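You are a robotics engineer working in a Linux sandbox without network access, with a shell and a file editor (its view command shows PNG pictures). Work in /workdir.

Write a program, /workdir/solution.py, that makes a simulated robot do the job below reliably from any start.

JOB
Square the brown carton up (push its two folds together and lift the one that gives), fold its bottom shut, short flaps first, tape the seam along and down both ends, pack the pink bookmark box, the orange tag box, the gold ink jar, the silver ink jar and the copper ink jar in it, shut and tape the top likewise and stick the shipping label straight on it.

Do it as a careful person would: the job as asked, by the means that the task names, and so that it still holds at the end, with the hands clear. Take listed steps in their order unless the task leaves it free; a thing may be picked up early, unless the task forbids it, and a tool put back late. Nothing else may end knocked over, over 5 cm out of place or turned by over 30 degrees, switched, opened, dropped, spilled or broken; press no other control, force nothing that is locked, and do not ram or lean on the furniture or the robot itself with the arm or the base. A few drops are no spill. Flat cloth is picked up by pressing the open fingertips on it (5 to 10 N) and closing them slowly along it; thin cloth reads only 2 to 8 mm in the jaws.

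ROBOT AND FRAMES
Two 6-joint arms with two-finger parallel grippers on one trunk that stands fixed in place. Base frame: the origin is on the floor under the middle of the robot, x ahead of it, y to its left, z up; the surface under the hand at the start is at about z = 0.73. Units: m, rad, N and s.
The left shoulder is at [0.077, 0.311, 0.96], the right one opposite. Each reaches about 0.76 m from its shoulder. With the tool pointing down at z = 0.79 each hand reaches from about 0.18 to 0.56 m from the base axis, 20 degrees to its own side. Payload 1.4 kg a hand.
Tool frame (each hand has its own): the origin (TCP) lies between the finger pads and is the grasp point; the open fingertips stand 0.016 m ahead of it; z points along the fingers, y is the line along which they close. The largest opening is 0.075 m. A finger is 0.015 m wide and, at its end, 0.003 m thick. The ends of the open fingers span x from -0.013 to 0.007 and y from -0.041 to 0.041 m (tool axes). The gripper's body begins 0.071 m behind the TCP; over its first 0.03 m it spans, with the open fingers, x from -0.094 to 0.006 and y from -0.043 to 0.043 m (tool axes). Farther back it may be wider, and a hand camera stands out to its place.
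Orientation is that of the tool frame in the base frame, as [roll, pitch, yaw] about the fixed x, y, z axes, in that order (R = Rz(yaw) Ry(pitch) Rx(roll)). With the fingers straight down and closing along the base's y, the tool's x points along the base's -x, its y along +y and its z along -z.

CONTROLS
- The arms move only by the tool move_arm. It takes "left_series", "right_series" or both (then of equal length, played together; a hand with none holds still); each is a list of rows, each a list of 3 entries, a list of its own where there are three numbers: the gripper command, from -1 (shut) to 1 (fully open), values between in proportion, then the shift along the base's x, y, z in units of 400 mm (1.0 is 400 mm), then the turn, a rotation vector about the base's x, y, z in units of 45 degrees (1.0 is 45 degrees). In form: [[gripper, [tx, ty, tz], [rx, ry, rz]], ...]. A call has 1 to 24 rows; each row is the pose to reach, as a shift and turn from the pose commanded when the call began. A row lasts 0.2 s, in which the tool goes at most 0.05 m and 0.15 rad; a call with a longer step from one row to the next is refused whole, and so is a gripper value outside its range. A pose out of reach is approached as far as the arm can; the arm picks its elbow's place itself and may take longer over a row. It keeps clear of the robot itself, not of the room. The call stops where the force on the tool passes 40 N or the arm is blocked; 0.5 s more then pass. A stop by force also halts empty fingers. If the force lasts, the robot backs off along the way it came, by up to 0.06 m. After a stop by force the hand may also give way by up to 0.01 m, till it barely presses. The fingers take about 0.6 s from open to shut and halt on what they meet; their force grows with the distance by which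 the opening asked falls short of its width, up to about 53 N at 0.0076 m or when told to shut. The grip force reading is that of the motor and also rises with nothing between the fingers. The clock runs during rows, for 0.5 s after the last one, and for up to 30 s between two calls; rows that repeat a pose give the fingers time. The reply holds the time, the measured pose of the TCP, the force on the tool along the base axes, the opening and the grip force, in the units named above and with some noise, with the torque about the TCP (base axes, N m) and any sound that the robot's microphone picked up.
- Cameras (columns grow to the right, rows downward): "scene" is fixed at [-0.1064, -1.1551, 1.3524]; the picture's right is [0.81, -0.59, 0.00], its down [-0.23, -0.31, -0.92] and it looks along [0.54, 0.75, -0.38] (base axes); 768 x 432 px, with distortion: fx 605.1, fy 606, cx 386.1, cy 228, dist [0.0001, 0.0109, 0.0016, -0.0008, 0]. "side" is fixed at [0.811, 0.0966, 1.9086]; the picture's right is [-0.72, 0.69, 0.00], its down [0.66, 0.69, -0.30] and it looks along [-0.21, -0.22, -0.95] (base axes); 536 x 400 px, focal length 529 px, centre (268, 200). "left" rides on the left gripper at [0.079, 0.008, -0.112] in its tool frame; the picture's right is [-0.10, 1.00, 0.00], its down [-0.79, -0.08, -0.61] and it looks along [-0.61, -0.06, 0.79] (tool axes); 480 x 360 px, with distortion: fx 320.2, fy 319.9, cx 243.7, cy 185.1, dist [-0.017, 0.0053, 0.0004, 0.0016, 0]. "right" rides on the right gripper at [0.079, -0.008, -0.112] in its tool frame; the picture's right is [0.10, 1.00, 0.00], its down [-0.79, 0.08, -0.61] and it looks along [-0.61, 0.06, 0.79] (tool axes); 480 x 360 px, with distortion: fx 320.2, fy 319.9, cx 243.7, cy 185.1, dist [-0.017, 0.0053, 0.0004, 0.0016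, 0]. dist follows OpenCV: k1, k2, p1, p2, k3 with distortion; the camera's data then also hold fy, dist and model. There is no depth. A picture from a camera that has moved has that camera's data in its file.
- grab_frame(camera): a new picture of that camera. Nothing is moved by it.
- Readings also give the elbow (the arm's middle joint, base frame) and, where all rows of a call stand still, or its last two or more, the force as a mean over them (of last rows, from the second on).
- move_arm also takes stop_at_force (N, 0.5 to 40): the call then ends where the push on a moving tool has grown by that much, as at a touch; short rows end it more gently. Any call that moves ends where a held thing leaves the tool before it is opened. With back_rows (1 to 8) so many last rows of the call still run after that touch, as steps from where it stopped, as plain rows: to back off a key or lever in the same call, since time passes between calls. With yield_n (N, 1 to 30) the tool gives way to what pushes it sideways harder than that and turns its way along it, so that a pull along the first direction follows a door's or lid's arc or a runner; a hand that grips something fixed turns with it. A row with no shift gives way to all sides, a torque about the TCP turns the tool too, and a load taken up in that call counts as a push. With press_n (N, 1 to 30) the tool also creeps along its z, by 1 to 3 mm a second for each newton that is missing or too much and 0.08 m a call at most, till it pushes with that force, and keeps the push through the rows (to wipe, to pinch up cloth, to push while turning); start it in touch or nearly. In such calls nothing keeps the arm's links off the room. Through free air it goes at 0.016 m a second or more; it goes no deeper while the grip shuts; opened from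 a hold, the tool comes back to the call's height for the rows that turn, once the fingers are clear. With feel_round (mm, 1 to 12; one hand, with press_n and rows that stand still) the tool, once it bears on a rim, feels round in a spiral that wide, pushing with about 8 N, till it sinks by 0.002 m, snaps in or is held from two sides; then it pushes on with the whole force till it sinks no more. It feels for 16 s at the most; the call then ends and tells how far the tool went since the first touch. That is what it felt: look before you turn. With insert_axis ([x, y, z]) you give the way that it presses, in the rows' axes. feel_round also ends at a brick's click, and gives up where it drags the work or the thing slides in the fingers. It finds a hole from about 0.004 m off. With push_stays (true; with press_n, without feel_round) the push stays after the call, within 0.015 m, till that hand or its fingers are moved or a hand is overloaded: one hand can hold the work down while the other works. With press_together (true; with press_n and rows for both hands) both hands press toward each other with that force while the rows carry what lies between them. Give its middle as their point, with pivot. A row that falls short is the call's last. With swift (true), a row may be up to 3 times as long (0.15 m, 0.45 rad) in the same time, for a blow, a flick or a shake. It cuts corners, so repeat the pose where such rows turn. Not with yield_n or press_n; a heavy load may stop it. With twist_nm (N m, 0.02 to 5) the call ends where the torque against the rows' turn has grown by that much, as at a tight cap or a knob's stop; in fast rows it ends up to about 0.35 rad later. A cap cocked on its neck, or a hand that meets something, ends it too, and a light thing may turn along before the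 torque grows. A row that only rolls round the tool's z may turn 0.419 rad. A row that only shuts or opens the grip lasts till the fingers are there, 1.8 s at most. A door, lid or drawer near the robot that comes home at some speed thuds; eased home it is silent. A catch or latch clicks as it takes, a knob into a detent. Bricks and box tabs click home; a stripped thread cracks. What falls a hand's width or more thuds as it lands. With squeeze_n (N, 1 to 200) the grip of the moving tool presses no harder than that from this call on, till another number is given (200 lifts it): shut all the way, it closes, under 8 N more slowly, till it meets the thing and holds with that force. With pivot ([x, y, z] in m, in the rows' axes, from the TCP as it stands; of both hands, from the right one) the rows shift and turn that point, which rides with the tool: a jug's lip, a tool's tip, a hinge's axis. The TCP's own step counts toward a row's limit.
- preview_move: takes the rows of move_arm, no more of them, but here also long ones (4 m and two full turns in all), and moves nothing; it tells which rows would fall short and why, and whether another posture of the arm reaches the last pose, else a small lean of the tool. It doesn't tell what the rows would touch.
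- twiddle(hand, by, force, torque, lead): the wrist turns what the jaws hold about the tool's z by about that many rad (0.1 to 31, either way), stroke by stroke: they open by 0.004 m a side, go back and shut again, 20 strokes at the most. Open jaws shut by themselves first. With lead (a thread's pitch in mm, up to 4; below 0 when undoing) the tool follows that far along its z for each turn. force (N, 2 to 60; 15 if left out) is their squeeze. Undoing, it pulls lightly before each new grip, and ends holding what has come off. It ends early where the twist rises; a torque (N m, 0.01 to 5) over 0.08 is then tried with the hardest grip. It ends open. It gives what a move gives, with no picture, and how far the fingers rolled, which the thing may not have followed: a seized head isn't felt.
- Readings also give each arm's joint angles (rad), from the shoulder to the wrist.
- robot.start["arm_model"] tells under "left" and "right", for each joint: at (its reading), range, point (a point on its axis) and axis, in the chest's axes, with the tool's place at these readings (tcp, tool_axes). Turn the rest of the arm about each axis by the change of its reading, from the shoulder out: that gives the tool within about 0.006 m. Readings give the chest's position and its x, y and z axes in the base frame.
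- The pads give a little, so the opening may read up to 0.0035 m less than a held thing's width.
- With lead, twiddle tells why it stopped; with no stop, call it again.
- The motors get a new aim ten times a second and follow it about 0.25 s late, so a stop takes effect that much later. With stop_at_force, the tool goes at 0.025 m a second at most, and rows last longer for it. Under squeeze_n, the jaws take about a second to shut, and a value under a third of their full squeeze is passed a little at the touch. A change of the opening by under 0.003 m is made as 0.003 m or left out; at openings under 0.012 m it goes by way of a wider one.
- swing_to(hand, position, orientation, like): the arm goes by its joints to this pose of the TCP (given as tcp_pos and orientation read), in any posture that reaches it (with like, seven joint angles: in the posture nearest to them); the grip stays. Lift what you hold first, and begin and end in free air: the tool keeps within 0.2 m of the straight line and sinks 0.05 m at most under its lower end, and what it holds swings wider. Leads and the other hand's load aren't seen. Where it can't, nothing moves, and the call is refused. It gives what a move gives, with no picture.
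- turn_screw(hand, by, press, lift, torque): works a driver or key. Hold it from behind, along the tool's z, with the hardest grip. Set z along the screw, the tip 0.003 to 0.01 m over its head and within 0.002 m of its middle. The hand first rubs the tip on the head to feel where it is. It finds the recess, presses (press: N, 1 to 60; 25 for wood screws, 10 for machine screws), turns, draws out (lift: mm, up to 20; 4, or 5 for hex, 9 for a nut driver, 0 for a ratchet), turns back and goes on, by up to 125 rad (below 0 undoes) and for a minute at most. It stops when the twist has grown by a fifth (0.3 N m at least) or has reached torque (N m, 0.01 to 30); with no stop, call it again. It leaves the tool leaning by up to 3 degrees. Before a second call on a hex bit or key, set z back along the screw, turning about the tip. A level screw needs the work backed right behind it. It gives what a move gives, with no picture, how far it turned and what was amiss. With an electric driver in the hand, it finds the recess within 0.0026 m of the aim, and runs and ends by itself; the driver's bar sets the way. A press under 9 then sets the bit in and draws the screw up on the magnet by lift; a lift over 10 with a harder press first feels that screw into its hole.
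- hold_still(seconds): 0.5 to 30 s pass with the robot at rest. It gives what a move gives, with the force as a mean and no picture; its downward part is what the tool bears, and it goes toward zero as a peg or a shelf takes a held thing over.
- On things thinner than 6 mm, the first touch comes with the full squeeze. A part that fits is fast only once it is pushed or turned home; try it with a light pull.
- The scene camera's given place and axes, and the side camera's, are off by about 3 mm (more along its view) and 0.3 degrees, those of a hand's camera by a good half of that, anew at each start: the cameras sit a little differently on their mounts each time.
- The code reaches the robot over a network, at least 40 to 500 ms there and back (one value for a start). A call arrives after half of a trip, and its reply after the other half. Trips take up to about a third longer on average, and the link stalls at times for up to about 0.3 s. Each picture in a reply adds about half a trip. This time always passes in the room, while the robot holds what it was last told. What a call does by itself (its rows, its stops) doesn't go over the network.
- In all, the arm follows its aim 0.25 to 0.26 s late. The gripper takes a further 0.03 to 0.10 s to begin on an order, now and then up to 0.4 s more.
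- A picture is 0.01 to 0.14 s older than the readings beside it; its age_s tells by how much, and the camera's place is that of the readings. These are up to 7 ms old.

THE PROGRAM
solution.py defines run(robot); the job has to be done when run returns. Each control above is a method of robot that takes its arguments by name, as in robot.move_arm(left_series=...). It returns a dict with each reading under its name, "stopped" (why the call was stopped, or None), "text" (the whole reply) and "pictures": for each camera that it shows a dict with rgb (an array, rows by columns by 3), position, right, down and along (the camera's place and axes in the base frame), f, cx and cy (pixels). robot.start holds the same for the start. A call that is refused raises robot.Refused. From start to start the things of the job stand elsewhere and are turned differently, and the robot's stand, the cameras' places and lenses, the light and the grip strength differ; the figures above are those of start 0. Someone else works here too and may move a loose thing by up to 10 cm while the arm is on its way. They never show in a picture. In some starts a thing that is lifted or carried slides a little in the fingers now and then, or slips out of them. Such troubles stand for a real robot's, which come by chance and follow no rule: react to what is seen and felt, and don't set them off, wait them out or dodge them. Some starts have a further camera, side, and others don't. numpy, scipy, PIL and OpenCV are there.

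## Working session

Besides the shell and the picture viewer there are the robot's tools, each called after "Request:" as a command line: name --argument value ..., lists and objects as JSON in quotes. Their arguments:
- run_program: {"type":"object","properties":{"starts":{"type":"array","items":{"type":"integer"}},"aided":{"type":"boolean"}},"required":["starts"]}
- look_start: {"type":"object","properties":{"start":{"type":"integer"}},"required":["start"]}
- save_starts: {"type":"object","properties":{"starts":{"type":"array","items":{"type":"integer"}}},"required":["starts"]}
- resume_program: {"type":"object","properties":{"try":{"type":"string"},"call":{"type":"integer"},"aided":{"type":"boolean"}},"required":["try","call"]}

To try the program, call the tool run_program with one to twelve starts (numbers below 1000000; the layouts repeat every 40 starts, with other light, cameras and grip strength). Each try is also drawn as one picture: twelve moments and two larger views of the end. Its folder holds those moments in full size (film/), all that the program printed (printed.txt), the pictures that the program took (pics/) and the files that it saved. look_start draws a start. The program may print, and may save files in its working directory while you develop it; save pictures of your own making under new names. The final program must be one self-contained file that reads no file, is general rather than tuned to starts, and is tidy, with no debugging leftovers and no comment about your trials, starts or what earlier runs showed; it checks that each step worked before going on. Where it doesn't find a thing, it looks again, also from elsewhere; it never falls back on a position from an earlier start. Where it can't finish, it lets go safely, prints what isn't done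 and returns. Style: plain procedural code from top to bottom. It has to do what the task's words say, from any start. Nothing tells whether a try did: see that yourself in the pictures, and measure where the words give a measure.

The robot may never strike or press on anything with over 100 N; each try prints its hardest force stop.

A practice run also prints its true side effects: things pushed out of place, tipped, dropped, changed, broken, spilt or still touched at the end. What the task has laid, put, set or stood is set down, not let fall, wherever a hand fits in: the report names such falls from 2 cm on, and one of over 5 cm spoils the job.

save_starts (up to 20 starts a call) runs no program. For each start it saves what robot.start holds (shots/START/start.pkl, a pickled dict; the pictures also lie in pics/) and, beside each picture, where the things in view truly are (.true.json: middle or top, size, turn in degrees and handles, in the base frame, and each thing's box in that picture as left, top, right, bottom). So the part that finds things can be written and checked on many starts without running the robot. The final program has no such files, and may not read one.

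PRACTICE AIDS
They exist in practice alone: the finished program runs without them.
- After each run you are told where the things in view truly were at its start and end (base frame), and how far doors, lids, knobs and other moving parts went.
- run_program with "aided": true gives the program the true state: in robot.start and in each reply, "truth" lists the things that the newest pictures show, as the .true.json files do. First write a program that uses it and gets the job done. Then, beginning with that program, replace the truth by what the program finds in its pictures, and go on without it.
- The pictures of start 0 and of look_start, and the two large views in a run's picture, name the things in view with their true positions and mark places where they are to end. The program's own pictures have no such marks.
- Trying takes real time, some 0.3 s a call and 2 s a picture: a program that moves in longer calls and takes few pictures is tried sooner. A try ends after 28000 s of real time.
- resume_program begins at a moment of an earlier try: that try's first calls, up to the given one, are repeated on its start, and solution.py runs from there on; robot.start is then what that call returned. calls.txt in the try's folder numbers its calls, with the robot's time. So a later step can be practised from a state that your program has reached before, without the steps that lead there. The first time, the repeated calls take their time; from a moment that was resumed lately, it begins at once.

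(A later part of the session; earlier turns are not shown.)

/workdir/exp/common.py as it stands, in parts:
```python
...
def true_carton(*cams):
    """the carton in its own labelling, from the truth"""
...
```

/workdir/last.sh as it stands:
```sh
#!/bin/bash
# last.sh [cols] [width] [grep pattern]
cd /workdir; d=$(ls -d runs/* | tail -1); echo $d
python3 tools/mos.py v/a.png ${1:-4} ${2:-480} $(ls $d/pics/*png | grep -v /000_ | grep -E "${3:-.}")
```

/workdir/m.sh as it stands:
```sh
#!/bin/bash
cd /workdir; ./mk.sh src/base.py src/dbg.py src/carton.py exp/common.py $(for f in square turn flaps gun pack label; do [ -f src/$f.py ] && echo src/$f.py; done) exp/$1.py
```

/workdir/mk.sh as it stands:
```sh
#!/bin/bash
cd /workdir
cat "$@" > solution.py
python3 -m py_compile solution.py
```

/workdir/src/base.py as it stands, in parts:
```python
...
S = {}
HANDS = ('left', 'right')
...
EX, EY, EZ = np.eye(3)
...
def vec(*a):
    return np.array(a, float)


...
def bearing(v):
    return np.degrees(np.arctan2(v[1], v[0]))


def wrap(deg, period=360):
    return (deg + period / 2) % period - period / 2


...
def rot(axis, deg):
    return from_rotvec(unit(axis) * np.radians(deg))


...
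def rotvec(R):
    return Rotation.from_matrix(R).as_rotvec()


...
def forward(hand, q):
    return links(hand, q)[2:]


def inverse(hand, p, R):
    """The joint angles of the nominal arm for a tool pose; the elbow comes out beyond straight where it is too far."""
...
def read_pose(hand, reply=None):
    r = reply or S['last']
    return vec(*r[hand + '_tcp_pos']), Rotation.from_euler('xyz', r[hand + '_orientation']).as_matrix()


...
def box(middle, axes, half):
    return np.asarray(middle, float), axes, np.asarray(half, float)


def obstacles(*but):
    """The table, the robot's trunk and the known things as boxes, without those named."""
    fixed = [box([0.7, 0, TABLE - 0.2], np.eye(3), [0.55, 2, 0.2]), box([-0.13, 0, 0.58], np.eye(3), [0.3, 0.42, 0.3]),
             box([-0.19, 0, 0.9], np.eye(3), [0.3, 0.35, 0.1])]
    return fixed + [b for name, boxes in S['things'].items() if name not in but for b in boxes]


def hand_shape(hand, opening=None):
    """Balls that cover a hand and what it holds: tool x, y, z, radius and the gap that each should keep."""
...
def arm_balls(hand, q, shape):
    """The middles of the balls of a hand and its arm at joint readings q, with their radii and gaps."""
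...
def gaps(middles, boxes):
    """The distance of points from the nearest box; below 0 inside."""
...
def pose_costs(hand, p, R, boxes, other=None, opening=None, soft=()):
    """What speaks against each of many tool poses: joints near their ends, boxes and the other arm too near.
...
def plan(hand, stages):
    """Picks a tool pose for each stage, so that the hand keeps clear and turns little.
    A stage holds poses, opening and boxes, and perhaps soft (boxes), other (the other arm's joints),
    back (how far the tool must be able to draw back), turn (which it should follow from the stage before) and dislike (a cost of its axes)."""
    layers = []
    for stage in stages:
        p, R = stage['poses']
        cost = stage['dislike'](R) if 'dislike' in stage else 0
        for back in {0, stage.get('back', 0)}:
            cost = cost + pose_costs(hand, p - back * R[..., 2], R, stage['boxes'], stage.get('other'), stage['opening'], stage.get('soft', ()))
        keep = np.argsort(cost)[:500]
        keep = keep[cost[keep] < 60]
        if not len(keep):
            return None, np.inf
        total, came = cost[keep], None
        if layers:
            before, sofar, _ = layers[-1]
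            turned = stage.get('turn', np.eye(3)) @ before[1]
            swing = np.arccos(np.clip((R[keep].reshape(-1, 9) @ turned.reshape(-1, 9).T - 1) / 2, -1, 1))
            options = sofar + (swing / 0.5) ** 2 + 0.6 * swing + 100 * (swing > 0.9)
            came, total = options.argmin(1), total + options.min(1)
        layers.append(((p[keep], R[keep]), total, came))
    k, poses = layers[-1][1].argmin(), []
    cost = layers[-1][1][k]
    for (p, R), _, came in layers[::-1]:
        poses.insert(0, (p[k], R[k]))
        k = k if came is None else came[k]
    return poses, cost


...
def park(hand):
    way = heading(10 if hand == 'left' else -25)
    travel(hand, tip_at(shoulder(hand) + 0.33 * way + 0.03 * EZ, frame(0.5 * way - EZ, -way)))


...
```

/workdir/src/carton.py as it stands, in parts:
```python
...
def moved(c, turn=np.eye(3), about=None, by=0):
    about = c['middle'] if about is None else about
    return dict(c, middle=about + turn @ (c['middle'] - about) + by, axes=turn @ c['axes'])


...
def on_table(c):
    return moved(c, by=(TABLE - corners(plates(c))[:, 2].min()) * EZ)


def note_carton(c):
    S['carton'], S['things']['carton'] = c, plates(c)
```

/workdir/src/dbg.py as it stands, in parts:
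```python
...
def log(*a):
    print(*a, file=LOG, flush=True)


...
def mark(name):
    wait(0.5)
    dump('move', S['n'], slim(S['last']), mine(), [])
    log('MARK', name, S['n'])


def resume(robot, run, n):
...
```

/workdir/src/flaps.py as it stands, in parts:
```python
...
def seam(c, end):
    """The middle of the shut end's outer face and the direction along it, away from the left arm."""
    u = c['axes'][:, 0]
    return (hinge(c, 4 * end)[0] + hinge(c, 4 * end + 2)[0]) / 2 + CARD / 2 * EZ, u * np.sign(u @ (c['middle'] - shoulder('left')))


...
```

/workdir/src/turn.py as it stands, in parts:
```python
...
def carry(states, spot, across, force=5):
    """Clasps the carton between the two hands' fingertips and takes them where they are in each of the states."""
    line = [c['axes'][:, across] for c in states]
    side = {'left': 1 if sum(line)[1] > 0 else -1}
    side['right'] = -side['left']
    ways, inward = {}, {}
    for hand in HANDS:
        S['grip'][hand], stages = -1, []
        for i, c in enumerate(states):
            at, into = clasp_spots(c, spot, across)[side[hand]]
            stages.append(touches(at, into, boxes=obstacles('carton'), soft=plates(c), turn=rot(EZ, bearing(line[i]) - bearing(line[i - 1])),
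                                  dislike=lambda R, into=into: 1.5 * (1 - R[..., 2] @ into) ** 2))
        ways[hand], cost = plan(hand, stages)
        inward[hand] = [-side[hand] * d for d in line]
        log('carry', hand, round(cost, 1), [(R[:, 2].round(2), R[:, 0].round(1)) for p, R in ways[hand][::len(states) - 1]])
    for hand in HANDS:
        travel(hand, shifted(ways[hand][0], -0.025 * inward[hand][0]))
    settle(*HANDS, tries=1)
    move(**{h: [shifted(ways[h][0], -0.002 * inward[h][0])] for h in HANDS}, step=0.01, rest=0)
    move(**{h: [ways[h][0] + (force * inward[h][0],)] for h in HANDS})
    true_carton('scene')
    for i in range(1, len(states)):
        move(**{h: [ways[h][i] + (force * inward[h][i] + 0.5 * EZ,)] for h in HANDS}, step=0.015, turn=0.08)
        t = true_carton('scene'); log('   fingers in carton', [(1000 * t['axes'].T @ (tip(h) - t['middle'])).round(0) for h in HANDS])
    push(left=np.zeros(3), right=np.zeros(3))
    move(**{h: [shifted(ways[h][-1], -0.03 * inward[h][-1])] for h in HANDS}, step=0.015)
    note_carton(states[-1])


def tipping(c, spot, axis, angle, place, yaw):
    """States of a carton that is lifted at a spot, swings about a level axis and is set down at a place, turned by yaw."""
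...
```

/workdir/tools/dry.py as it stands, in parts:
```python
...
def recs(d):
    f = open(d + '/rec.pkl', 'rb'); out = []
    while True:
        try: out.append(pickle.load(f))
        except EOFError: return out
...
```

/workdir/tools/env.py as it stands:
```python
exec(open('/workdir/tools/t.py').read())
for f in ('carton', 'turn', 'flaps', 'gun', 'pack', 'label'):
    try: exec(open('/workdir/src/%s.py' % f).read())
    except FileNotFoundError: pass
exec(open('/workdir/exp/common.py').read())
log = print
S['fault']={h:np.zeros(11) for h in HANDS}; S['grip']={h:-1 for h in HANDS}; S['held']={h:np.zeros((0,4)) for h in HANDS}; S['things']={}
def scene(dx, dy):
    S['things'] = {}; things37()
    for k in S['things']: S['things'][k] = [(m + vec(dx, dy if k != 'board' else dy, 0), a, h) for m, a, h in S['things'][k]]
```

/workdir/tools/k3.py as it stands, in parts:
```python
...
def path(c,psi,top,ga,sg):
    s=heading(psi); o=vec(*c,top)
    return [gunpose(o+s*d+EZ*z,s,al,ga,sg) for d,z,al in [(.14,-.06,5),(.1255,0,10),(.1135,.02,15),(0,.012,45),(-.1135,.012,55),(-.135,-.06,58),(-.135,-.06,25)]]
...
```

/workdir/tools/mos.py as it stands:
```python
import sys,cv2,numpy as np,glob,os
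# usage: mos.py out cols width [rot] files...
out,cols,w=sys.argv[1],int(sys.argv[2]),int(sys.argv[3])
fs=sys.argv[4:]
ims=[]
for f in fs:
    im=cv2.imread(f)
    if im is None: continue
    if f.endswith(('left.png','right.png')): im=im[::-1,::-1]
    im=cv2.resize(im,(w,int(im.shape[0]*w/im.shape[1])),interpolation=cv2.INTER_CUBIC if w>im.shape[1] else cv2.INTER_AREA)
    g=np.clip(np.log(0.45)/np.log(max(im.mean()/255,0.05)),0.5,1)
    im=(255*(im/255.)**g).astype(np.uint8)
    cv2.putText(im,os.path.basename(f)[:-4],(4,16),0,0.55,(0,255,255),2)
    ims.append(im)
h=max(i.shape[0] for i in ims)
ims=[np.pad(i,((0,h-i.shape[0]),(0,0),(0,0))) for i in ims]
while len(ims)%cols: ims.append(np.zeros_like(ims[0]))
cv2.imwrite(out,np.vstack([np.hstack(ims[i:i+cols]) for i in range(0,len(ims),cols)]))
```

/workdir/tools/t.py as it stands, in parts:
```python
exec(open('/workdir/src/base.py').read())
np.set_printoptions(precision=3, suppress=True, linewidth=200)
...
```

View /workdir/v/a.png

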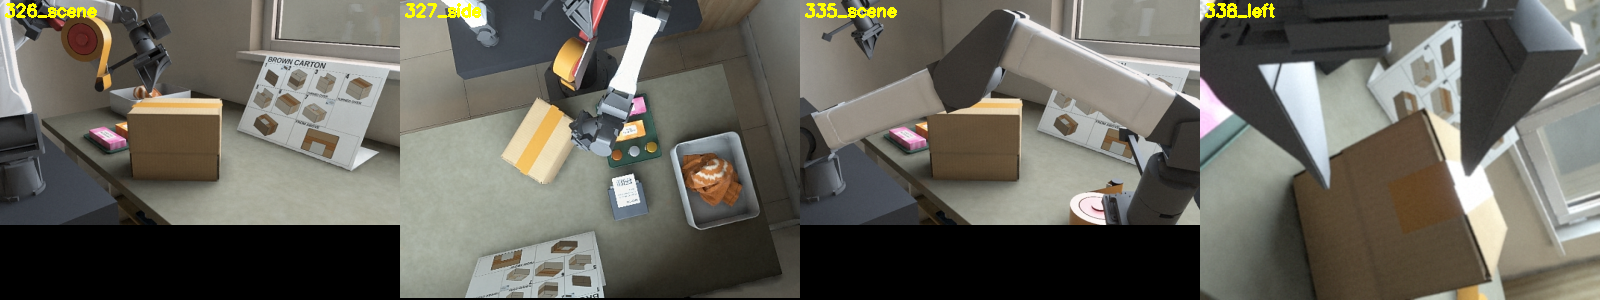

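```bash
cd /workdir; grep '!' runs/058_start37/log.txt; python3 - <<'EOF'
s=open('/workdir/src/base.py').read()
s=s.replace("box([-0.13, 0, 0.58], np.eye(3), [0.3, 0.42, 0.3])","box([-0.12, 0, 0.59], np.eye(3), [0.3, 0.42, 0.3])")
s=s.replace("""        for back in {0, stage.get('back', 0)}:
            cost = cost + pose_costs(hand, p - back * R[..., 2], R,""","""        for at in [p] + ([p + stage['off']] if 'off' in stage else []):
            cost = cost + pose_costs(hand, at, R,""")
s=s.replace("back (how far the tool must be able to draw back)","off (a shift that the tool must be able to make)")
open('/workdir/src/base.py','w').write(s)
s=open('/workdir/src/turn.py').read()
s=s.replace("        ways[hand], cost = plan(hand, stages)","            if i in (0, len(states) - 1):\n                stages[-1]['off'] = -0.03 * into\n        ways[hand], cost = plan(hand, stages)")
open('/workdir/src/turn.py','w').write(s)
EOF
cat > exp/a5.py <<'EOF'

def run(robot):
    resume(robot, '058_start37', 289)
    c = S['carton']
    middle, s = seam(c, 0)
    spot = vec(0, .055, .03)
    carry(tipping(c, spot, -s, 90, vec(.43, -.23, 0), wrap(-60 - bearing(s))), spot, 0)
    note_carton(true_carton('scene', 'side'))
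    park('left')
    mark('lying')
EOF
./m.sh a5; python3 tools/dry.py 058_start37 289; grep -v '^  #' /tmp/dry/log.txt | grep -v '> #' | grep -v fingers| cut -c1-200 | head -20
```

```text
     ! left hand out of reach, approached as far as the arm can: row 12 (row 12: the arm would meet the robot's body; short by 0.017 m and 0.07 rad)
dry ok 25 calls 413 s
resumed 058_start37 289 385.0
carry left 0.6 [(array([ 0.54, -0.68, -0.5 ]), array([-0.2,  0.5, -0.9])), (array([ 0.54, -0.68, -0.5 ]), array([-0.2,  0.5, -0.9]))]
carry right 3.7 [(array([ 0.19,  0.74, -0.64]), array([0.4, 0.5, 0.7])), (array([ 0.32,  0.81, -0.5 ]), array([0.3, 0.4, 0.9]))]
travel left -0.0 [0.072 0.02 ]
travel right 0.003 [0.135 0.019]
travel left 0.002 [0.025 0.145]
MARK lying 314
```

```bash
cd /workdir; cat > tools/k12.py <<'EOF'
import sys; sys.path.insert(0,'tools')
from env import *
import glob
for d in sorted(glob.glob('runs/*')):
  try: rs=recs(d)
  except Exception: continue
  for r in rs:
    if r[0]=='move' and isinstance(r[2],dict) and "robot's body" in r[2].get('text',''):
        h='left' if 'left hand out' in r[2]['text'] else 'right'
        q=inverse(h,*read_pose(h,r[2])); m,rad,_=arm_balls(h,q,hand_shape(h,0))
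        for b in obstacles()[1:3]:
            g=gaps(m,[b])-rad; i=g.argmin()
            print(d,r[1],h,np.degrees(q).round(0),i,len(g),m[i],rad[i],g[i].round(3))
EOF
python3 tools/k12.py
```

```text
runs/024_start37 33 left [-77.  74.  49.  37.  45.  13.] 84 94 [ 0.185 -0.224  0.882] 0.036 -0.031
runs/024_start37 33 left [-77.  74.  49.  37.  45.  13.] 92 94 [ 0.137 -0.024  1.013] 0.045 -0.015
runs/024_start37 34 left [-77.  74.  49.  37.  45.  13.] 84 94 [ 0.185 -0.224  0.882] 0.036 -0.031
runs/024_start37 34 left [-77.  74.  49.  37.  45.  13.] 92 94 [ 0.137 -0.024  1.013] 0.045 -0.015
runs/031_start37 42 right [ 48.  -2. 154. -19. -37.  31.] 80 94 [ 0.19  -0.125  0.852] 0.02 -0.01
runs/031_start37 42 right [ 48.  -2. 154. -19. -37.  31.] 89 94 [ 0.179 -0.167  1.034] 0.045 0.032
runs/033_start37 44 right [-17.  -1. 145. -21.   8. -18.] 80 94 [ 0.295 -0.401  0.894] 0.02 0.095
runs/033_start37 44 right [-17.  -1. 145. -21.   8. -18.] 90 94 [ 0.212 -0.345  1.103] 0.045 0.1
runs/058_start37 290 left [-60.  26. 136. -54.  15. -49.] 80 94 [ 0.182 -0.069  0.856] 0.02 -0.018
runs/058_start37 290 left [-60.  26. 136. -54.  15. -49.] 90 94 [0.176 0.096 1.034] 0.045 0.03
```

Request:
resume_program --try "058_start37" --call 289 --aided true

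```text
start 37: the program ran to its end; ended at 417 s after 25 calls; force stops 0; side effects: none; picture: runs/059_start37/film.png
truly, at the start (base frame, m): brown carton middle [0.46, -0.155, 0.732], turned -90.0 degrees; pink bookmark box middle [0.385, 0.105, 0.746], turned -90.0 degrees; brown carton inside top [0.415, -0.155, 0.808], turned -90.0 degrees; orange tag box middle [0.47, 0.105, 0.75], turned -90.0 degrees; gold ink jar middle [0.548, 0.169, 0.754], turned -90.0 degrees; silver ink jar middle [0.548, 0.105, 0.754], turned -90.0 degrees; copper ink jar middle [0.548, 0.041, 0.754], turned -90.0 degrees; shipping label middle [0.677, 0.04, 0.805], turned -90.0 degrees; brown carton left bottom flap middle [0.375, -0.12, 0.738], turned to 0.0 degrees (shut 90.0, open 0.0); brown carton front bottom flap middle [0.371, -0.155, 0.732], turned to 0.0 degrees (shut 90.0, open 0.0); brown carton left wall middle [0.46, -0.12, 0.738], turned to 2.0 degrees (shut 90.0, open 0.0); brown carton back bottom flap middle [0.371, -0.305, 0.741], turned to 0.0 degrees (shut 90.0, open 0.0); brown carton right bottom flap middle [0.375, -0.34, 0.734], turned to -0.0 degrees (shut 90.0, open 0.0); brown carton back wall middle [0.46, -0.305, 0.741], turned to 178.0 degrees (shut 90.0, open 0.0); brown carton left top flap middle [0.545, -0.12, 0.738], turned to 0.0 degrees (shut 90.0, open 0.0); brown carton right wall middle [0.46, -0.34, 0.734], turned to 2.0 degrees (shut 90.0, open 0.0)
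truly, at the end (base frame, m): brown carton middle [0.447, -0.233, 0.732], turned 119.0 degrees; pink bookmark box middle [0.385, 0.105, 0.746], turned -90.0 degrees; brown carton inside top [0.487, -0.212, 0.808], turned 119.0 degrees; orange tag box middle [0.47, 0.105, 0.75], turned -90.0 degrees; gold ink jar middle [0.548, 0.169, 0.754], turned -90.0 degrees; silver ink jar middle [0.548, 0.105, 0.754], turned -90.0 degrees; copper ink jar middle [0.548, 0.041, 0.754], turned -90.0 degrees; shipping label middle [0.677, 0.04, 0.805], turned -90.0 degrees; brown carton left top flap middle [0.425, -0.369, 0.809], turned to 0.0 degrees (shut 90.0, open 0.0); brown carton left wall middle [0.499, -0.329, 0.809], turned to 87.4 degrees (shut 90.0, open 0.0); brown carton left bottom flap middle [0.521, -0.274, 0.807], turned to 92.5 degrees (shut 90.0, open 0.0); brown carton back top flap middle [0.366, -0.27, 0.885], turned to 1.2 degrees (shut 90.0, open 0.0); brown carton back wall middle [0.444, -0.228, 0.885], turned to 92.6 degrees (shut 90.0, open 0.0); brown carton back bottom flap middle [0.489, -0.203, 0.847], turned to 90.2 degrees (shut 90.0, open 0.0); brown carton front bottom flap middle [0.492, -0.209, 0.77], turned to 90.4 degrees (shut 90.0, open 0.0); brown carton front top flap middle [0.369, -0.276, 0.732], turned to 0.0 degrees (shut 90.0, open 0.0)
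truly, parts that move: brown carton left bottom flap turns from 90 (shut) to 0 (open) degrees: 0 at the start, 0 to 93.5 on the way, 92.5 at the end; brown carton front bottom flap turns from 90 (shut) to 0 (open) degrees: 0 at the start, 0 to 90.4 on the way, 90.4 at the end; brown carton left wall turns from 90 (shut) to 0 (open) degrees: 2 at the start, 2 to 87.4 on the way, 87.4 at the end; brown carton back bottom flap turns from 90 (shut) to 0 (open) degrees: 0 at the start, 0 to 90.2 on the way, 90.2 at the end; brown carton right bottom flap turns from 90 (shut) to 0 (open) degrees: -0 at the start, -0 to 91.5 on the way, 90.5 at the end; brown carton back wall turns from 90 (shut) to 0 (open) degrees: 178 at the start, 92.6 to 178 on the way, 92.6 at the end; brown carton left top flap turns from 90 (shut) to 0 (open) degrees: 0 at the start, 0 to 0 on the way, 0 at the end; brown carton right wall turns from 90 (shut) to 0 (open) degrees: 2 at the start, 2 to 87.4 on the way, 87.4 at the end
```

```bash
cd /workdir; d=$(ls -d runs/* | tail -1); sed -e 's/\[9[0-9]\. .*//' $d/log.txt | cut -c1-130 | tail -52; ./last.sh 4 400 >/dev/null
```

```text
resumed 058_start37 289 385.0
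carry left 0.6 [(array([ 0.54, -0.68, -0.5 ]), array([-0.2,  0.5, -0.9])), (array([ 0.54, -0.68, -0.5 ]), array([-0.2,  0.5, -0.9]
carry right 3.7 [(array([ 0.19,  0.74, -0.64]), array([0.4, 0.5, 0.7])), (array([ 0.32,  0.81, -0.5 ]), array([0.3, 0.4, 0.9]))]
travel left -0.0 [0.072 0.02 ]
  #290 l [ 312. -136.  818.] e [-3.  2. -8.] F [-1.  2.  1.] w0.0/45 
travel right 0.003 [0.135 0.019]
  #291 r [ 491. -382.  873.] e [-30. -51.  47.] F [-3.  2.  0.] w0.0/36 
  #292 r [ 521. -327.  824.] e [-0.  3. -2.] F [-0. -1.  1.] w0.0/36 
  #293 l [ 314. -137.  819.] e [-1.  1. -7.] F [-2. -0. -3.] w0.0/46 
  #293 r [ 522. -332.  828.] e [ 1. -2.  2.] F [-3.  3.  3.] w0.0/35 
  #294 l [ 332. -155.  827.] e [ 0. -2.  0.] F [-3.  2.  1.] w0.0/45 
  #294 r [ 502. -316.  822.] e [-2. -1. -4.] F [ 4. -3. -0.] w0.0/35 
  #295 l [ 334. -153.  825.] e [ 1.  2. -1.] F [-5.  7.  1.] w0.0/45 
  #295 r [ 499. -312.  819.] e [-4.  1. -7.] F [ 6. -7. -2.] w0.0/36 
   > #296 carton [ 455. -196.  856.] u [ 0.74 -0.67  0.  ] w [-0. -0. -1.] open 87 
  #297 l [ 335. -154.  869.] e [ 2.  1. -3.] F [-3.  4. -3.] w0.0/45 
  #297 r [ 499. -312.  868.] e [-3.  2. -3.] F [ 2. -3. -2.] w0.0/35 
   > #298 carton [ 462. -189.  878.] u [ 0.74 -0.67  0.  ] w [-0.28 -0.31 -0.91] open 87 
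   fingers in carton [array([-118.,   50.,   33.]), array([110.,  56.,  37.])]
  #299 l [ 336. -154.  892.] e [ 3.  1. -2.] F [-4.  4. -2.] w0.0/45 
  #299 r [ 501. -312.  894.] e [-2.  2. -0.] F [ 3. -3. -1.] w0.0/35 
   > #300 carton [ 446. -214.  817.] u [ 0.69 -0.72  0.02] w [-0.72 -0.68  0.14] open 87 
   fingers in carton [array([-118.,   71.,   49.]), array([110.,  70.,  38.])]
  #301 l [ 336. -154.  892.] e [ 3.  1. -3.] F [-4.  3. -2.] w0.0/46 
  #301 r [ 500. -312.  894.] e [-2.  2. -1.] F [ 2. -3. -2.] w0.0/35 
   > #302 carton [ 446. -214.  817.] u [ 0.69 -0.72  0.02] w [-0.72 -0.68  0.14] open 87 
   fingers in carton [array([-118.,   71.,   49.]), array([110.,  70.,  38.])]
  #303 l [ 335. -150.  886.] e [-2. -1. -2.] F [-4.  2. -0.] w0.0/45 
  #303 r [ 481. -325.  884.] e [-6.  1. -3.] F [ 6. -4. -2.] w0.0/36 
   > #304 carton [ 442. -218.  812.] u [ 0.6 -0.8  0. ] w [-0.79 -0.6   0.08] open 87 
   fingers in carton [array([-119.,   70.,   49.]), array([110.,  69.,  39.])]
  #305 l [ 342. -147.  881.] e [-0. -3.  5.] F [-3.  3.  3.] w0.0/45 
  #305 r [ 466. -338.  877.] e [-4. -0.  1.] F [ 3. -3.  2.] w0.0/36 
   > #306 carton [ 444. -224.  809.] u [ 0.5  -0.86  0.  ] w [-0.86 -0.5   0.  ] open 87 
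   fingers in carton [array([-117.,   73.,   50.]), array([110.,  68.,  38.])]
  #307 l [ 345. -151.  880.] e [ 0. -9. 18.] F [-5.  7.  5.] w0.0/46 
  #307 r [ 464. -346.  874.] e [ 3. -2. 11.] F [ 4. -4.  3.] w0.0/36 
   > #308 carton [ 446. -230.  809.] u [ 0.48 -0.88  0.  ] w [-0.88 -0.48 -0.  ] open 87 
   fingers in carton [array([-117.,   72.,   50.]), array([110.,  65.,  39.])]
  #309 l [ 344. -151.  879.] e [-1. -9. 17.] F [-2.  1.  5.] w0.0/46 
  #309 r [ 463. -348.  869.] e [ 3. -4.  7.] F [0. 0. 2.] w0.0/35 
  #310 l [ 327. -116.  852.] e [ -2.   0. -10.] F [ 1. -3. -1.] w0.0/45 
  #310 r [ 475. -369.  864.] e [-1.  0.  2.] F [-3.  4.  1.] w0.0/36 
   > #312 carton [ 446. -231.  809.] u [ 0.48 -0.88  0.  ] w [-0.88 -0.48  0.  ] open 87 
travel left 0.003 [0.032 0.145]
  #313 l [385. 357. 984.] e [ 0.  0. -6.] F [ 0. -0. -2.] w0.0/46 
MARK lying 314
```

View /workdir/v/a.png

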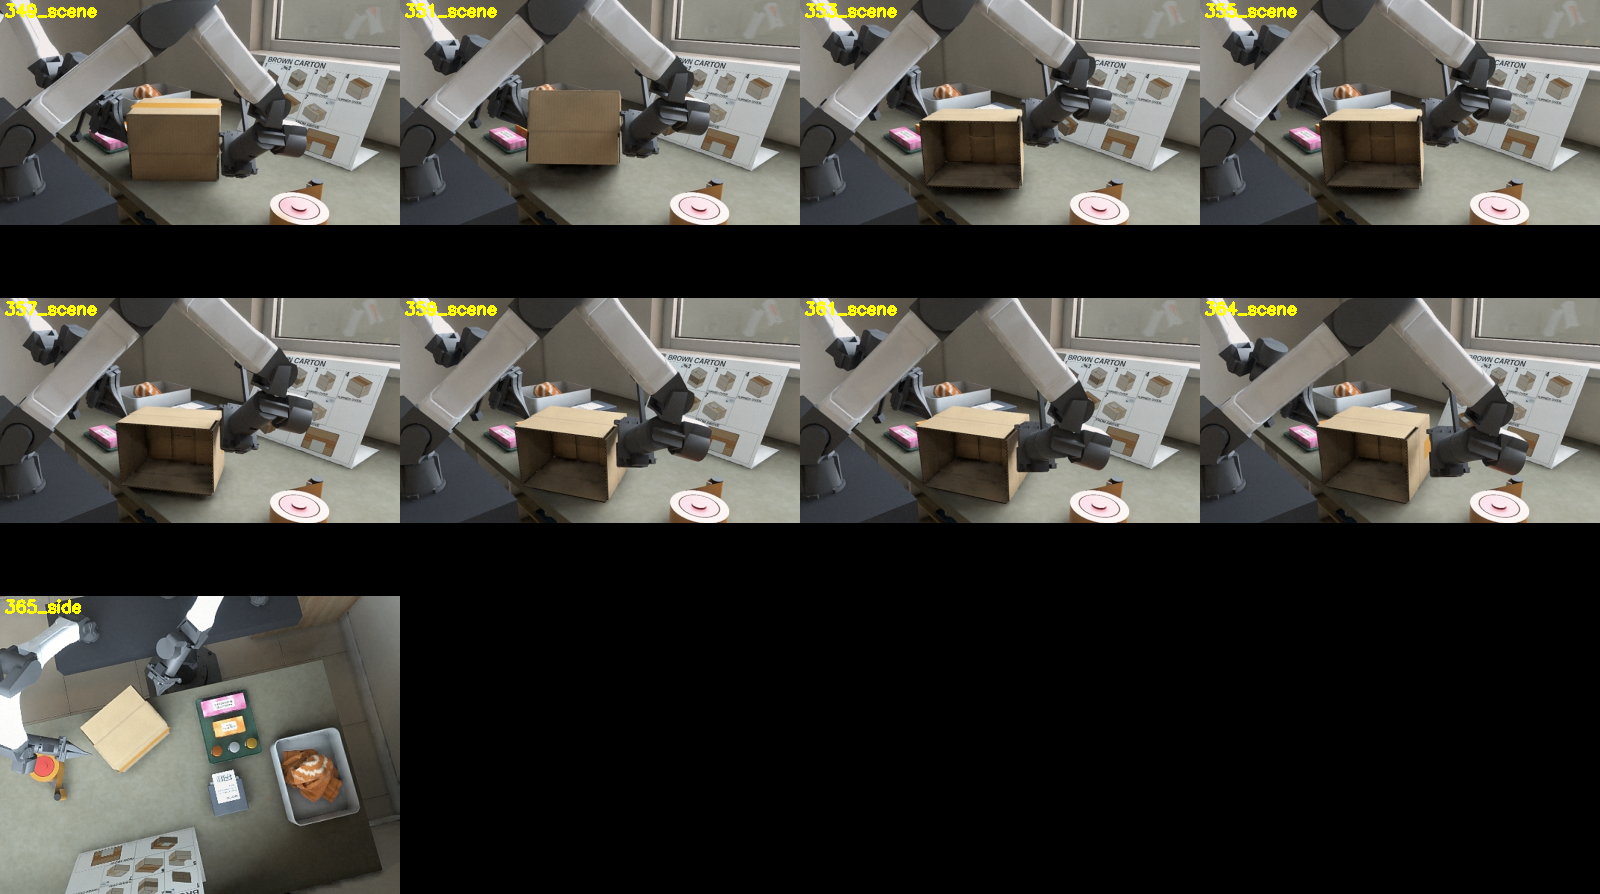

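```bash
cd /workdir; cat > exp/a5.py <<'EOF'

def flipping(c, spot, axis, place):
    def state(angle, share, lift):
        s = on_table(moved(c, rot(axis, angle)))
        start, end = c['middle'] + c['axes'] @ spot, place + rot(axis, 180) @ c['axes'] @ spot
        at = start + (end - start) * share
        return moved(s, by=(at - s['middle'] - s['axes'] @ spot) * vec(1, 1, 0) + lift * EZ)
    return [c, state(15, -.1, 0), state(30, -.2, 0), state(47, -.3, 0), state(130, -.6, .012), state(140, -.6, 0), state(155, 0, 0), state(168, .5, 0), state(180, 1, -.002)]

def run(robot):
    resume(robot, '058_start37', 289)
    c = S['carton']
    middle, s = seam(c, 0)
    spot = vec(0, .025, .032)
    st = flipping(c, spot, -s, c['middle'])
    for x in st: log((x['middle'] + x['axes'] @ spot).round(3))
    carry(st, spot, 0, 9)
    note_carton(true_carton('scene', 'side'))
    park('left')
    mark('upright')
EOF
./m.sh a5; python3 tools/dry.py 058_start37 289; grep -v '^  #' /tmp/dry/log.txt | grep -v '> #' | grep -v fingers| cut -c1-200 | head -20
```

```text
dry ok 29 calls 415 s
resumed 058_start37 289 385.0
[ 0.44  -0.214  0.824]
[ 0.437 -0.218  0.849]
[ 0.433 -0.222  0.865]
[ 0.43  -0.225  0.871]
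[ 0.42  -0.236  0.874]
[ 0.42  -0.236  0.86 ]
[ 0.44  -0.214  0.85 ]
[ 0.457 -0.196  0.834]
[ 0.474 -0.178  0.813]
carry left 0.3 [(array([ 0.54, -0.68, -0.5 ]), array([-0.5,  0.3, -0.8])), (array([ 0.54, -0.68, -0.5 ]), array([-0.5,  0.3, -0.8]))]
carry right 6.4 [(array([ 0.19,  0.74, -0.64]), array([-0.3,  0.7,  0.7])), (array([ 0.19,  0.74, -0.64]), array([-0.3,  0.7,  0.7]))]
travel left 0.001 [0.072 0.02 ]
travel right 0.003 [0.135 0.022]
travel left 0.001 [0.027 0.145]
MARK upright 318
```

Request:
resume_program --try "058_start37" --call 289 --aided true

```text
start 37: the program ran to its end; ended at 423 s after 29 calls; force stops 0; side effects: none; picture: runs/060_start37/film.png
truly, at the start (base frame, m): brown carton middle [0.46, -0.155, 0.732], turned -90.0 degrees; pink bookmark box middle [0.385, 0.105, 0.746], turned -90.0 degrees; brown carton inside top [0.415, -0.155, 0.808], turned -90.0 degrees; orange tag box middle [0.47, 0.105, 0.75], turned -90.0 degrees; gold ink jar middle [0.548, 0.169, 0.754], turned -90.0 degrees; silver ink jar middle [0.548, 0.105, 0.754], turned -90.0 degrees; copper ink jar middle [0.548, 0.041, 0.754], turned -90.0 degrees; shipping label middle [0.677, 0.04, 0.805], turned -90.0 degrees; brown carton left bottom flap middle [0.375, -0.12, 0.738], turned to 0.0 degrees (shut 90.0, open 0.0); brown carton front bottom flap middle [0.371, -0.155, 0.732], turned to 0.0 degrees (shut 90.0, open 0.0); brown carton left wall middle [0.46, -0.12, 0.738], turned to 2.0 degrees (shut 90.0, open 0.0); brown carton back bottom flap middle [0.371, -0.305, 0.741], turned to 0.0 degrees (shut 90.0, open 0.0); brown carton right bottom flap middle [0.375, -0.34, 0.734], turned to -0.0 degrees (shut 90.0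, open 0.0); brown carton back wall middle [0.46, -0.305, 0.741], turned to 178.0 degrees (shut 90.0, open 0.0); brown carton left top flap middle [0.545, -0.12, 0.738], turned to 0.0 degrees (shut 90.0, open 0.0); brown carton right wall middle [0.46, -0.34, 0.734], turned to 2.0 degrees (shut 90.0, open 0.0)
truly, at the end (base frame, m): brown carton middle [0.536, -0.106, 0.856], turned 143.0 degrees; pink bookmark box middle [0.385, 0.105, 0.746], turned -90.0 degrees; brown carton inside top [0.49, -0.167, 0.901], turned 143.0 degrees; orange tag box middle [0.47, 0.105, 0.75], turned -90.0 degrees; gold ink jar middle [0.548, 0.169, 0.754], turned -90.0 degrees; silver ink jar middle [0.548, 0.105, 0.754], turned -90.0 degrees; copper ink jar middle [0.548, 0.041, 0.754], turned -90.0 degrees; shipping label middle [0.677, 0.04, 0.805], turned -90.0 degrees; brown carton left wall middle [0.576, -0.233, 0.856], turned to 87.4 degrees (shut 90.0, open 0.0); brown carton left top flap middle [0.576, -0.233, 0.772], turned to 0.0 degrees (shut 90.0, open 0.0); brown carton left bottom flap middle [0.547, -0.209, 0.901], turned to 93.3 degrees (shut 90.0, open 0.0); brown carton back wall middle [0.438, -0.225, 0.856], turned to 92.6 degrees (shut 90.0, open 0.0); brown carton back top flap middle [0.438, -0.225, 0.768], turned to -0.5 degrees (shut 90.0, open 0.0); brown carton back bottom flap middle [0.461, -0.194, 0.907], turned to 90.1 degrees (shut 90.0, open 0.0); brown carton front bottom flap middle [0.513, -0.137, 0.907], turned to 90.3 degrees (shut 90.0, open 0.0); brown carton front top flap middle [0.536, -0.107, 0.768], turned to 1.6 degrees (shut 90.0, open 0.0)
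truly, parts that move: brown carton left bottom flap turns from 90 (shut) to 0 (open) degrees: 0 at the start, 0 to 93.5 on the way, 93.3 at the end; brown carton front bottom flap turns from 90 (shut) to 0 (open) degrees: 0 at the start, 0 to 90.4 on the way, 90.3 at the end; brown carton left wall turns from 90 (shut) to 0 (open) degrees: 2 at the start, 2 to 87.4 on the way, 87.4 at the end; brown carton back bottom flap turns from 90 (shut) to 0 (open) degrees: 0 at the start, 0 to 90.2 on the way, 90.1 at the end; brown carton right bottom flap turns from 90 (shut) to 0 (open) degrees: -0 at the start, -0 to 91.5 on the way, 91.3 at the end; brown carton back wall turns from 90 (shut) to 0 (open) degrees: 178 at the start, 92.6 to 178 on the way, 92.6 at the end; brown carton left top flap turns from 90 (shut) to 0 (open) degrees: 0 at the start, 0 to 0 on the way, 0 at the end; brown carton right wall turns from 90 (shut) to 0 (open) degrees: 2 at the start, 2 to 87.4 on the way, 87.4 at the end
```

```bash
cd /workdir; d=$(ls -d runs/* | tail -1); sed -e 's/\[[89][0-9]\. .*//' $d/log.txt | cut -c1-130 | tail -46; ./last.sh 5 320 >/dev/null
```

```text
  #293 l [ 354. -133.  823.] e [ 1.  0. -2.] F [-2.  3.  1.] w0.0/46 
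  #293 r [ 525. -297.  818.] e [-3. -1. -7.] F [ 4. -3. -1.] w0.0/36 
  #294 l [ 359. -128.  819.] e [ 4.  6. -5.] F [-8.  9.  1.] w0.0/45 
  #294 r [ 521. -293.  816.] e [-5.  2. -8.] F [10. -8.  0.] w0.0/36 
   > #295 carton [ 455. -196.  857.] u [ 0.74 -0.68  0.  ] w [-0. -0. -1.] open 87 
  #296 l [ 351. -129.  835.] e [  0.   9. -14.] F [-1.  2. -1.] w0.0/45 stopped in row 3 (left hand): the arm was blocked; the com
  #296 r [ 517. -295.  846.] e [-6.  3. -3.] F [ 1. -0. -1.] w0.0/36 stopped in row 3 (left hand): the arm was blocked; the comman
   > #297 carton [ 446. -195.  874.] u [ 0.77 -0.63  0.09] w [-0.01 -0.15 -0.99] open 87 
   fingers in carton [array([-117.,    5.,   29.]), array([116.,  28.,  42.])]
  #298 l [ 347. -138.  854.] e [ -1.   3. -11.] F [-0. -0. -0.] w0.0/46 stopped in row 6 (left hand): the arm was blocked; the com
  #298 r [ 517. -298.  860.] e [-2.  4. -5.] F [ 2. -1. -0.] w0.0/36 stopped in row 6 (left hand): the arm was blocked; the comman
   > #299 carton [ 447. -202.  863.] u [ 0.76 -0.65  0.06] w [ 0.05 -0.04 -1.  ] open 87 
   fingers in carton [array([-118.,   17.,    2.]), array([116.,  27.,  10.])]
  #300 l [ 345. -137.  856.] e [  0.   8. -15.] F [-2.  1. -1.] w0.0/45 stopped in row 6 (left hand): the arm was blocked; the com
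  #300 r [ 509. -303.  865.] e [-7.  2. -7.] F [ 1. -1. -0.] w0.0/35 stopped in row 6 (left hand): the arm was blocked; the comman
   > #301 carton [ 441. -206.  865.] u [ 0.74 -0.66  0.08] w [ 0.06 -0.06 -1.  ] open 87 
   fingers in carton [array([-118.,   13.,   -1.]), array([115.,  27.,  10.])]
  #302 l [ 335. -147.  860.] e [  2.   9. -14.] F [-1.  0.  0.] w0.0/45 stopped in row 6 (left hand): the arm was blocked; the com
  #302 r [ 500. -314.  871.] e [-6.  3. -4.] F [ 0. -1. -1.] w0.0/36 stopped in row 6 (left hand): the arm was blocked; the comman
   > #303 carton [ 428. -219.  868.] u [ 0.77 -0.63  0.11] w [ 0.08 -0.07 -0.99] open 87 
   fingers in carton [array([-118.,    4.,   -6.]), array([115.,  27.,  10.])]
  #304 l [ 338. -152.  862.] e [5. 4. 2.] F [-5.  6.  2.] w0.0/45 
  #304 r [ 504. -314.  864.] e [-2.  3.  4.] F [ 5. -6.  1.] w0.0/35 
   > #305 carton [ 436. -218.  867.] u [ 0.74 -0.67  0.05] w [-0.02 -0.09 -1.  ] open 87 
   fingers in carton [array([-116.,   17.,    1.]), array([114.,  25.,  11.])]
  #306 l [ 359. -135.  855.] e [ 5. -1.  6.] F [-7.  5.  2.] w0.0/45 
  #306 r [ 526. -294.  853.] e [-0.  1.  3.] F [ 2. -4. -0.] w0.0/36 
   > #307 carton [ 457. -200.  861.] u [ 0.76 -0.65  0.  ] w [-0.04 -0.04 -1.  ] open 87 
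   fingers in carton [array([-116.,   14.,    6.]), array([114.,  25.,  10.])]
  #308 l [ 375. -116.  838.] e [ 4. -0.  4.] F [-6.  4.  1.] w0.0/45 
  #308 r [ 545. -271.  846.] e [ 2.  5. 12.] F [ 1. -3.  2.] w0.0/36 
   > #309 carton [ 473. -180.  856.] u [ 0.78 -0.63  0.  ] w [ 0.  0. -1.] open 87 
   fingers in carton [array([-116.,   12.,   19.]), array([114.,  26.,  10.])]
  #310 l [ 392. -101.  818.] e [ 4. -3.  5.] F [-6.  4.  2.] w0.0/46 
  #310 r [ 565. -254.  838.] e [ 5.  4. 25.] F [ 1. -4.  4.] w0.0/35 
   > #311 carton [ 488. -167.  856.] u [ 0.8  -0.61  0.  ] w [ 0.  0. -1.] open 87 
   fingers in carton [array([-116.,    6.,   38.]), array([114.,  23.,  19.])]
  #312 l [ 389. -100.  816.] e [ 1. -2.  3.] F [-0. -1.  2.] w0.0/45 
  #312 r [ 567. -255.  828.] e [ 7.  2. 15.] F [-5.  2.  2.] w0.0/35 
  #313 l [368. -74. 808.] e [ 2.  3. -5.] F [ 2. -1. -2.] w0.0/46 
  #313 r [ 583. -274.  824.] e [ 0.  4. 12.] F [-8.  4.  1.] w0.0/36 
   > #315 carton [ 487. -166.  856.] u [ 0.8 -0.6  0. ] w [-0. -0. -1.] open 87 
travel left 0.0 [0.028 0.145]
  #316 l [ 416.  348. 1005.] e [ 31. -10.  15.] F [2. 0. 1.] w0.0/45 
  #317 l [387. 362. 992.] e [2. 5. 2.] F [2. 0. 2.] w0.0/46 
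MARK upright 318
```

View /workdir/v/a.png

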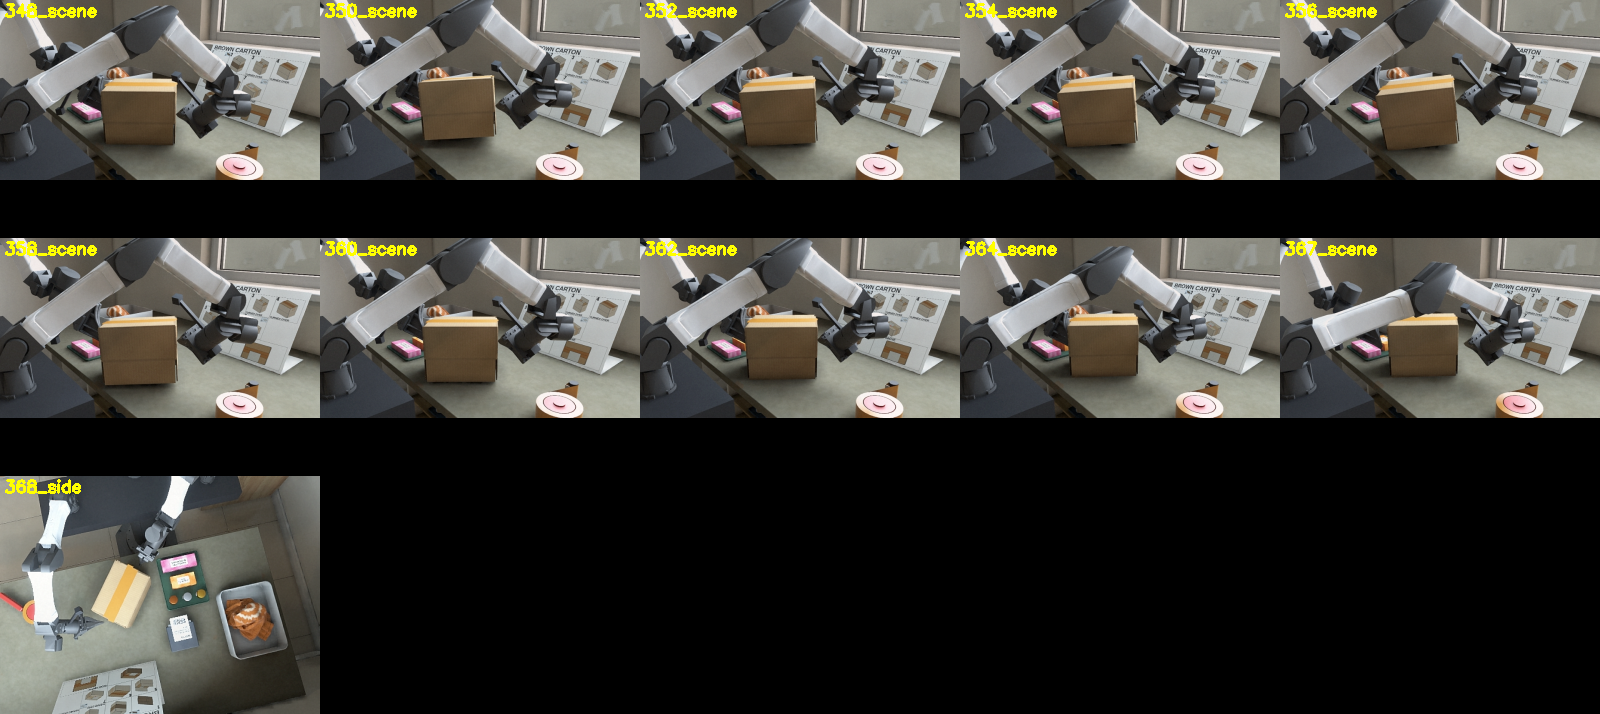

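```bash
cd /workdir; cat tools/blk.py; python3 - <<'EOF'
import sys; sys.path.insert(0,'tools')
from env import *
rs=recs('runs/060_start37')
for r in rs:
    if r[0]=='move' and 293<=r[1]<=306:
        print(r[1], r[2]['stopped'], [l for l in r[2]['text'].split('\n') if l.startswith('stop')][:0])
        for h in HANDS:
            p,R=read_pose(h,r[2]); a,A=forward(h,r[3]['aim'][h]); print('   ',h,((a-p)*1000).round(0),np.linalg.norm(rotvec(A@R.T)).round(2), np.degrees(inverse(h,p,R)).round(0), np.round(r[2][h+'_joint angles'],2))
EOF
```

```text
import sys; sys.path.insert(0,'tools')
from env import *
import pickle,glob
rows=[]
for d in sorted(glob.glob('runs/*'))[28:]:
    try: f=open(d+'/rec.pkl','rb')
    except: continue
    while True:
        try: r=pickle.load(f)
        except Exception: break
        if r[0]=='move' and len(r)>4:
            for h in r[4]:
                a=forward(h,r[3]['aim'][h]); m=read_pose(h,r[2]); q=inverse(h,*m)
                rows.append((np.linalg.norm(a[0]-m[0])*1000,np.degrees(np.linalg.norm(rotvec(a[1]@m[1].T))),d[5:8],r[1],h[0],np.degrees(r[3]['aim'][h]-q).round(0),np.round(r[2][h+'_wrist_force']),(r[2]['stopped'] or '')))
ok=sorted([r for r in rows if not r[-1] and r[1]<40],key=lambda r:-r[0])
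for r in ok[:14]: print('%.0f %.0f'%r[:2],*r[2:])
print()
for r in [r for r in rows if 'blocked' in r[-1]][-8:]: print('%.0f %.0f'%r[:2],*r[2:-1],r[-1][:30])
print([r for r in rows if 'blocked' in r[-1]][-1][-1])
293 None []
    left [ 3. -1. -0.] 0.04 [-59.  30. 125. -40.   8. -24.] [ 1.02  0.53  0.    2.17 -0.7   1.7   0.41]
    right [ 3.  6. 13.] 0.03 [-21.  61.  69.  56.  51.  50.] [-0.36  1.06  0.    1.22  0.98  0.69  0.88]
294 None []
    left [ 28. -22.  50.] 0.16 [-58.  31. 124. -40.   8. -23.] [ 1.01  0.54  0.    2.17 -0.69  1.71  0.4 ]
    right [-21.  28.  13.] 0.14 [-20.  60.  72.  55.  51.  51.] [-0.35  1.05  0.    1.25  0.96  0.68  0.89]
296 stopped in row 3 (left hand): the arm was blocked; the commanded pose is now the measured one []
    left [ 30. -27.  81.] 0.23 [-59.  27. 124. -34.   9. -24.] [ 1.03  0.48  0.    2.16 -0.6   1.73  0.42]
    right [-18.  20.  17.] 0.12 [-21.  56.  71.  60.  51.  50.] [-0.36  0.99  0.    1.24  1.05  0.68  0.87]
298 stopped in row 6 (left hand): the arm was blocked; the commanded pose is now the measured one []
    left [ 23. -24.  73.] 0.22 [-60.  25. 122. -30.   9. -25.] [ 1.05  0.44  0.    2.13 -0.53  1.72  0.44]
    right [-22.  16.  16.] 0.11 [-21.  56.  69.  63.  51.  49.] [-0.36  0.98  0.    1.21  1.11  0.69  0.85]
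300 stopped in row 6 (left hand): the arm was blocked; the commanded pose is now the measured one []
    left [ 26. -25.  77.] 0.25 [-60.  24. 121. -27.   9. -25.] [ 1.05  0.43  0.    2.11 -0.48  1.73  0.44]
    right [-24.  21.  13.] 0.12 [-22.  55.  70.  65.  51.  48.] [-0.38  0.96  0.    1.22  1.14  0.69  0.83]
302 stopped in row 6 (left hand): the arm was blocked; the commanded pose is now the measured one []
    left [ 25. -25.  76.] 0.25 [-62.  24. 119. -26.  11. -26.] [ 1.09  0.43  0.    2.08 -0.45  1.77  0.46]
    right [-25.  20.  11.] 0.13 [-24.  54.  71.  67.  50.  45.] [-0.41  0.94  0.    1.24  1.17  0.7   0.79]
304 None []
    left [ 16. -19.  35.] 0.17 [-63.  25. 120. -29.  12. -26.] [ 1.09  0.44  0.    2.09 -0.5   1.78  0.45]
    right [-27.  23. -13.] 0.16 [-23.  54.  71.  65.  50.  46.] [-0.41  0.95  0.    1.25  1.13  0.7   0.79]
306 None []
    left [ 22. -11.  33.] 0.17 [-58.  26. 122. -32.   8. -24.] [ 1.02  0.44  0.    2.12 -0.56  1.71  0.42]
    right [-19.  28.  -2.] 0.15 [-20.  57.  69.  60.  50.  51.] [-0.35  0.99  0.    1.2   1.05  0.69  0.89]
```

```bash
cd /workdir; sed -i 's/key=lambda r:-r\[0\])/key=lambda r:-r[1])/' tools/blk.py; python3 tools/blk.py | cut -c1-140
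```

```text
137 29 031 14 r [ 7.  1.  2. 10. 26.  0.] [  0. -23.   2.] 
136 29 030 19 r [ 7.  1.  2. 11. 25.  0.] [ -1. -23.   2.] 
138 29 031 15 r [ 7.  0.  2. 11. 25.  0.] [ -0. -23.   2.] 
135 29 030 17 r [ 7.  0.  2. 10. 25.  0.] [ -0. -23.   1.] 
135 29 029 19 r [ 7.  1.  2. 11. 25.  0.] [  0. -22.   2.] 
134 29 029 17 r [ 7.  0.  2. 10. 25.  0.] [  1. -22.   2.] 
132 28 035 12 r [ 7.  1.  1. 11. 24.  0.] [  0. -22.   2.] 
131 28 035 11 r [ 7.  0.  1. 10. 25.  0.] [  1. -23.   1.] 
36 26 051 172 r [  1.  -8.  26. -45.   0.  -1.] [-1.  4.  6.] 
119 25 031 13 r [ 6. -0.  1. 10. 22.  0.] [  0. -19.  -0.] 
127 25 035 12 l [ -7.   2.  -2. -18. -15.  -5.] [-2. 26. 10.] 
117 25 030 15 r [ 6. -0.  1.  9. 22.  0.] [  1. -20.  -0.] 
124 25 030 19 l [ -7.   2.  -3. -17. -16.  -5.] [-0. 25.  9.] 
126 25 031 15 l [ -7.   2.  -3. -16. -16.  -5.] [-2. 25.  8.] 

91 13 060 296 l [ 1. -3. -5. -5.  1.  0.] [-1.  2. -1.] stopped in row 3 (left hand): 
32 7 060 296 r [ 1. -0. -0.  8.  2. -3.] [ 1. -0. -1.] stopped in row 3 (left hand): 
80 13 060 298 l [ 1. -3. -4. -6.  1. -1.] [-0. -0. -0.] stopped in row 6 (left hand): 
32 6 060 298 r [ 1. -2.  1.  8. -0. -2.] [ 2. -1. -0.] stopped in row 6 (left hand): 
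85 14 060 300 l [ 0. -3. -3. -8.  3. -0.] [-2.  1. -1.] stopped in row 6 (left hand): 
35 7 060 300 r [ 2. -2.  2.  7. -0. -2.] [ 1. -1. -0.] stopped in row 6 (left hand): 
84 14 060 302 l [ 0. -2. -3. -8.  3. -1.] [-1.  0.  0.] stopped in row 6 (left hand): 
34 7 060 302 r [ 1. -1.  2.  8. -1. -2.] [ 0. -1. -1.] stopped in row 6 (left hand): 
stopped in row 6 (left hand): the arm was blocked; the commanded pose is now the measured one
```

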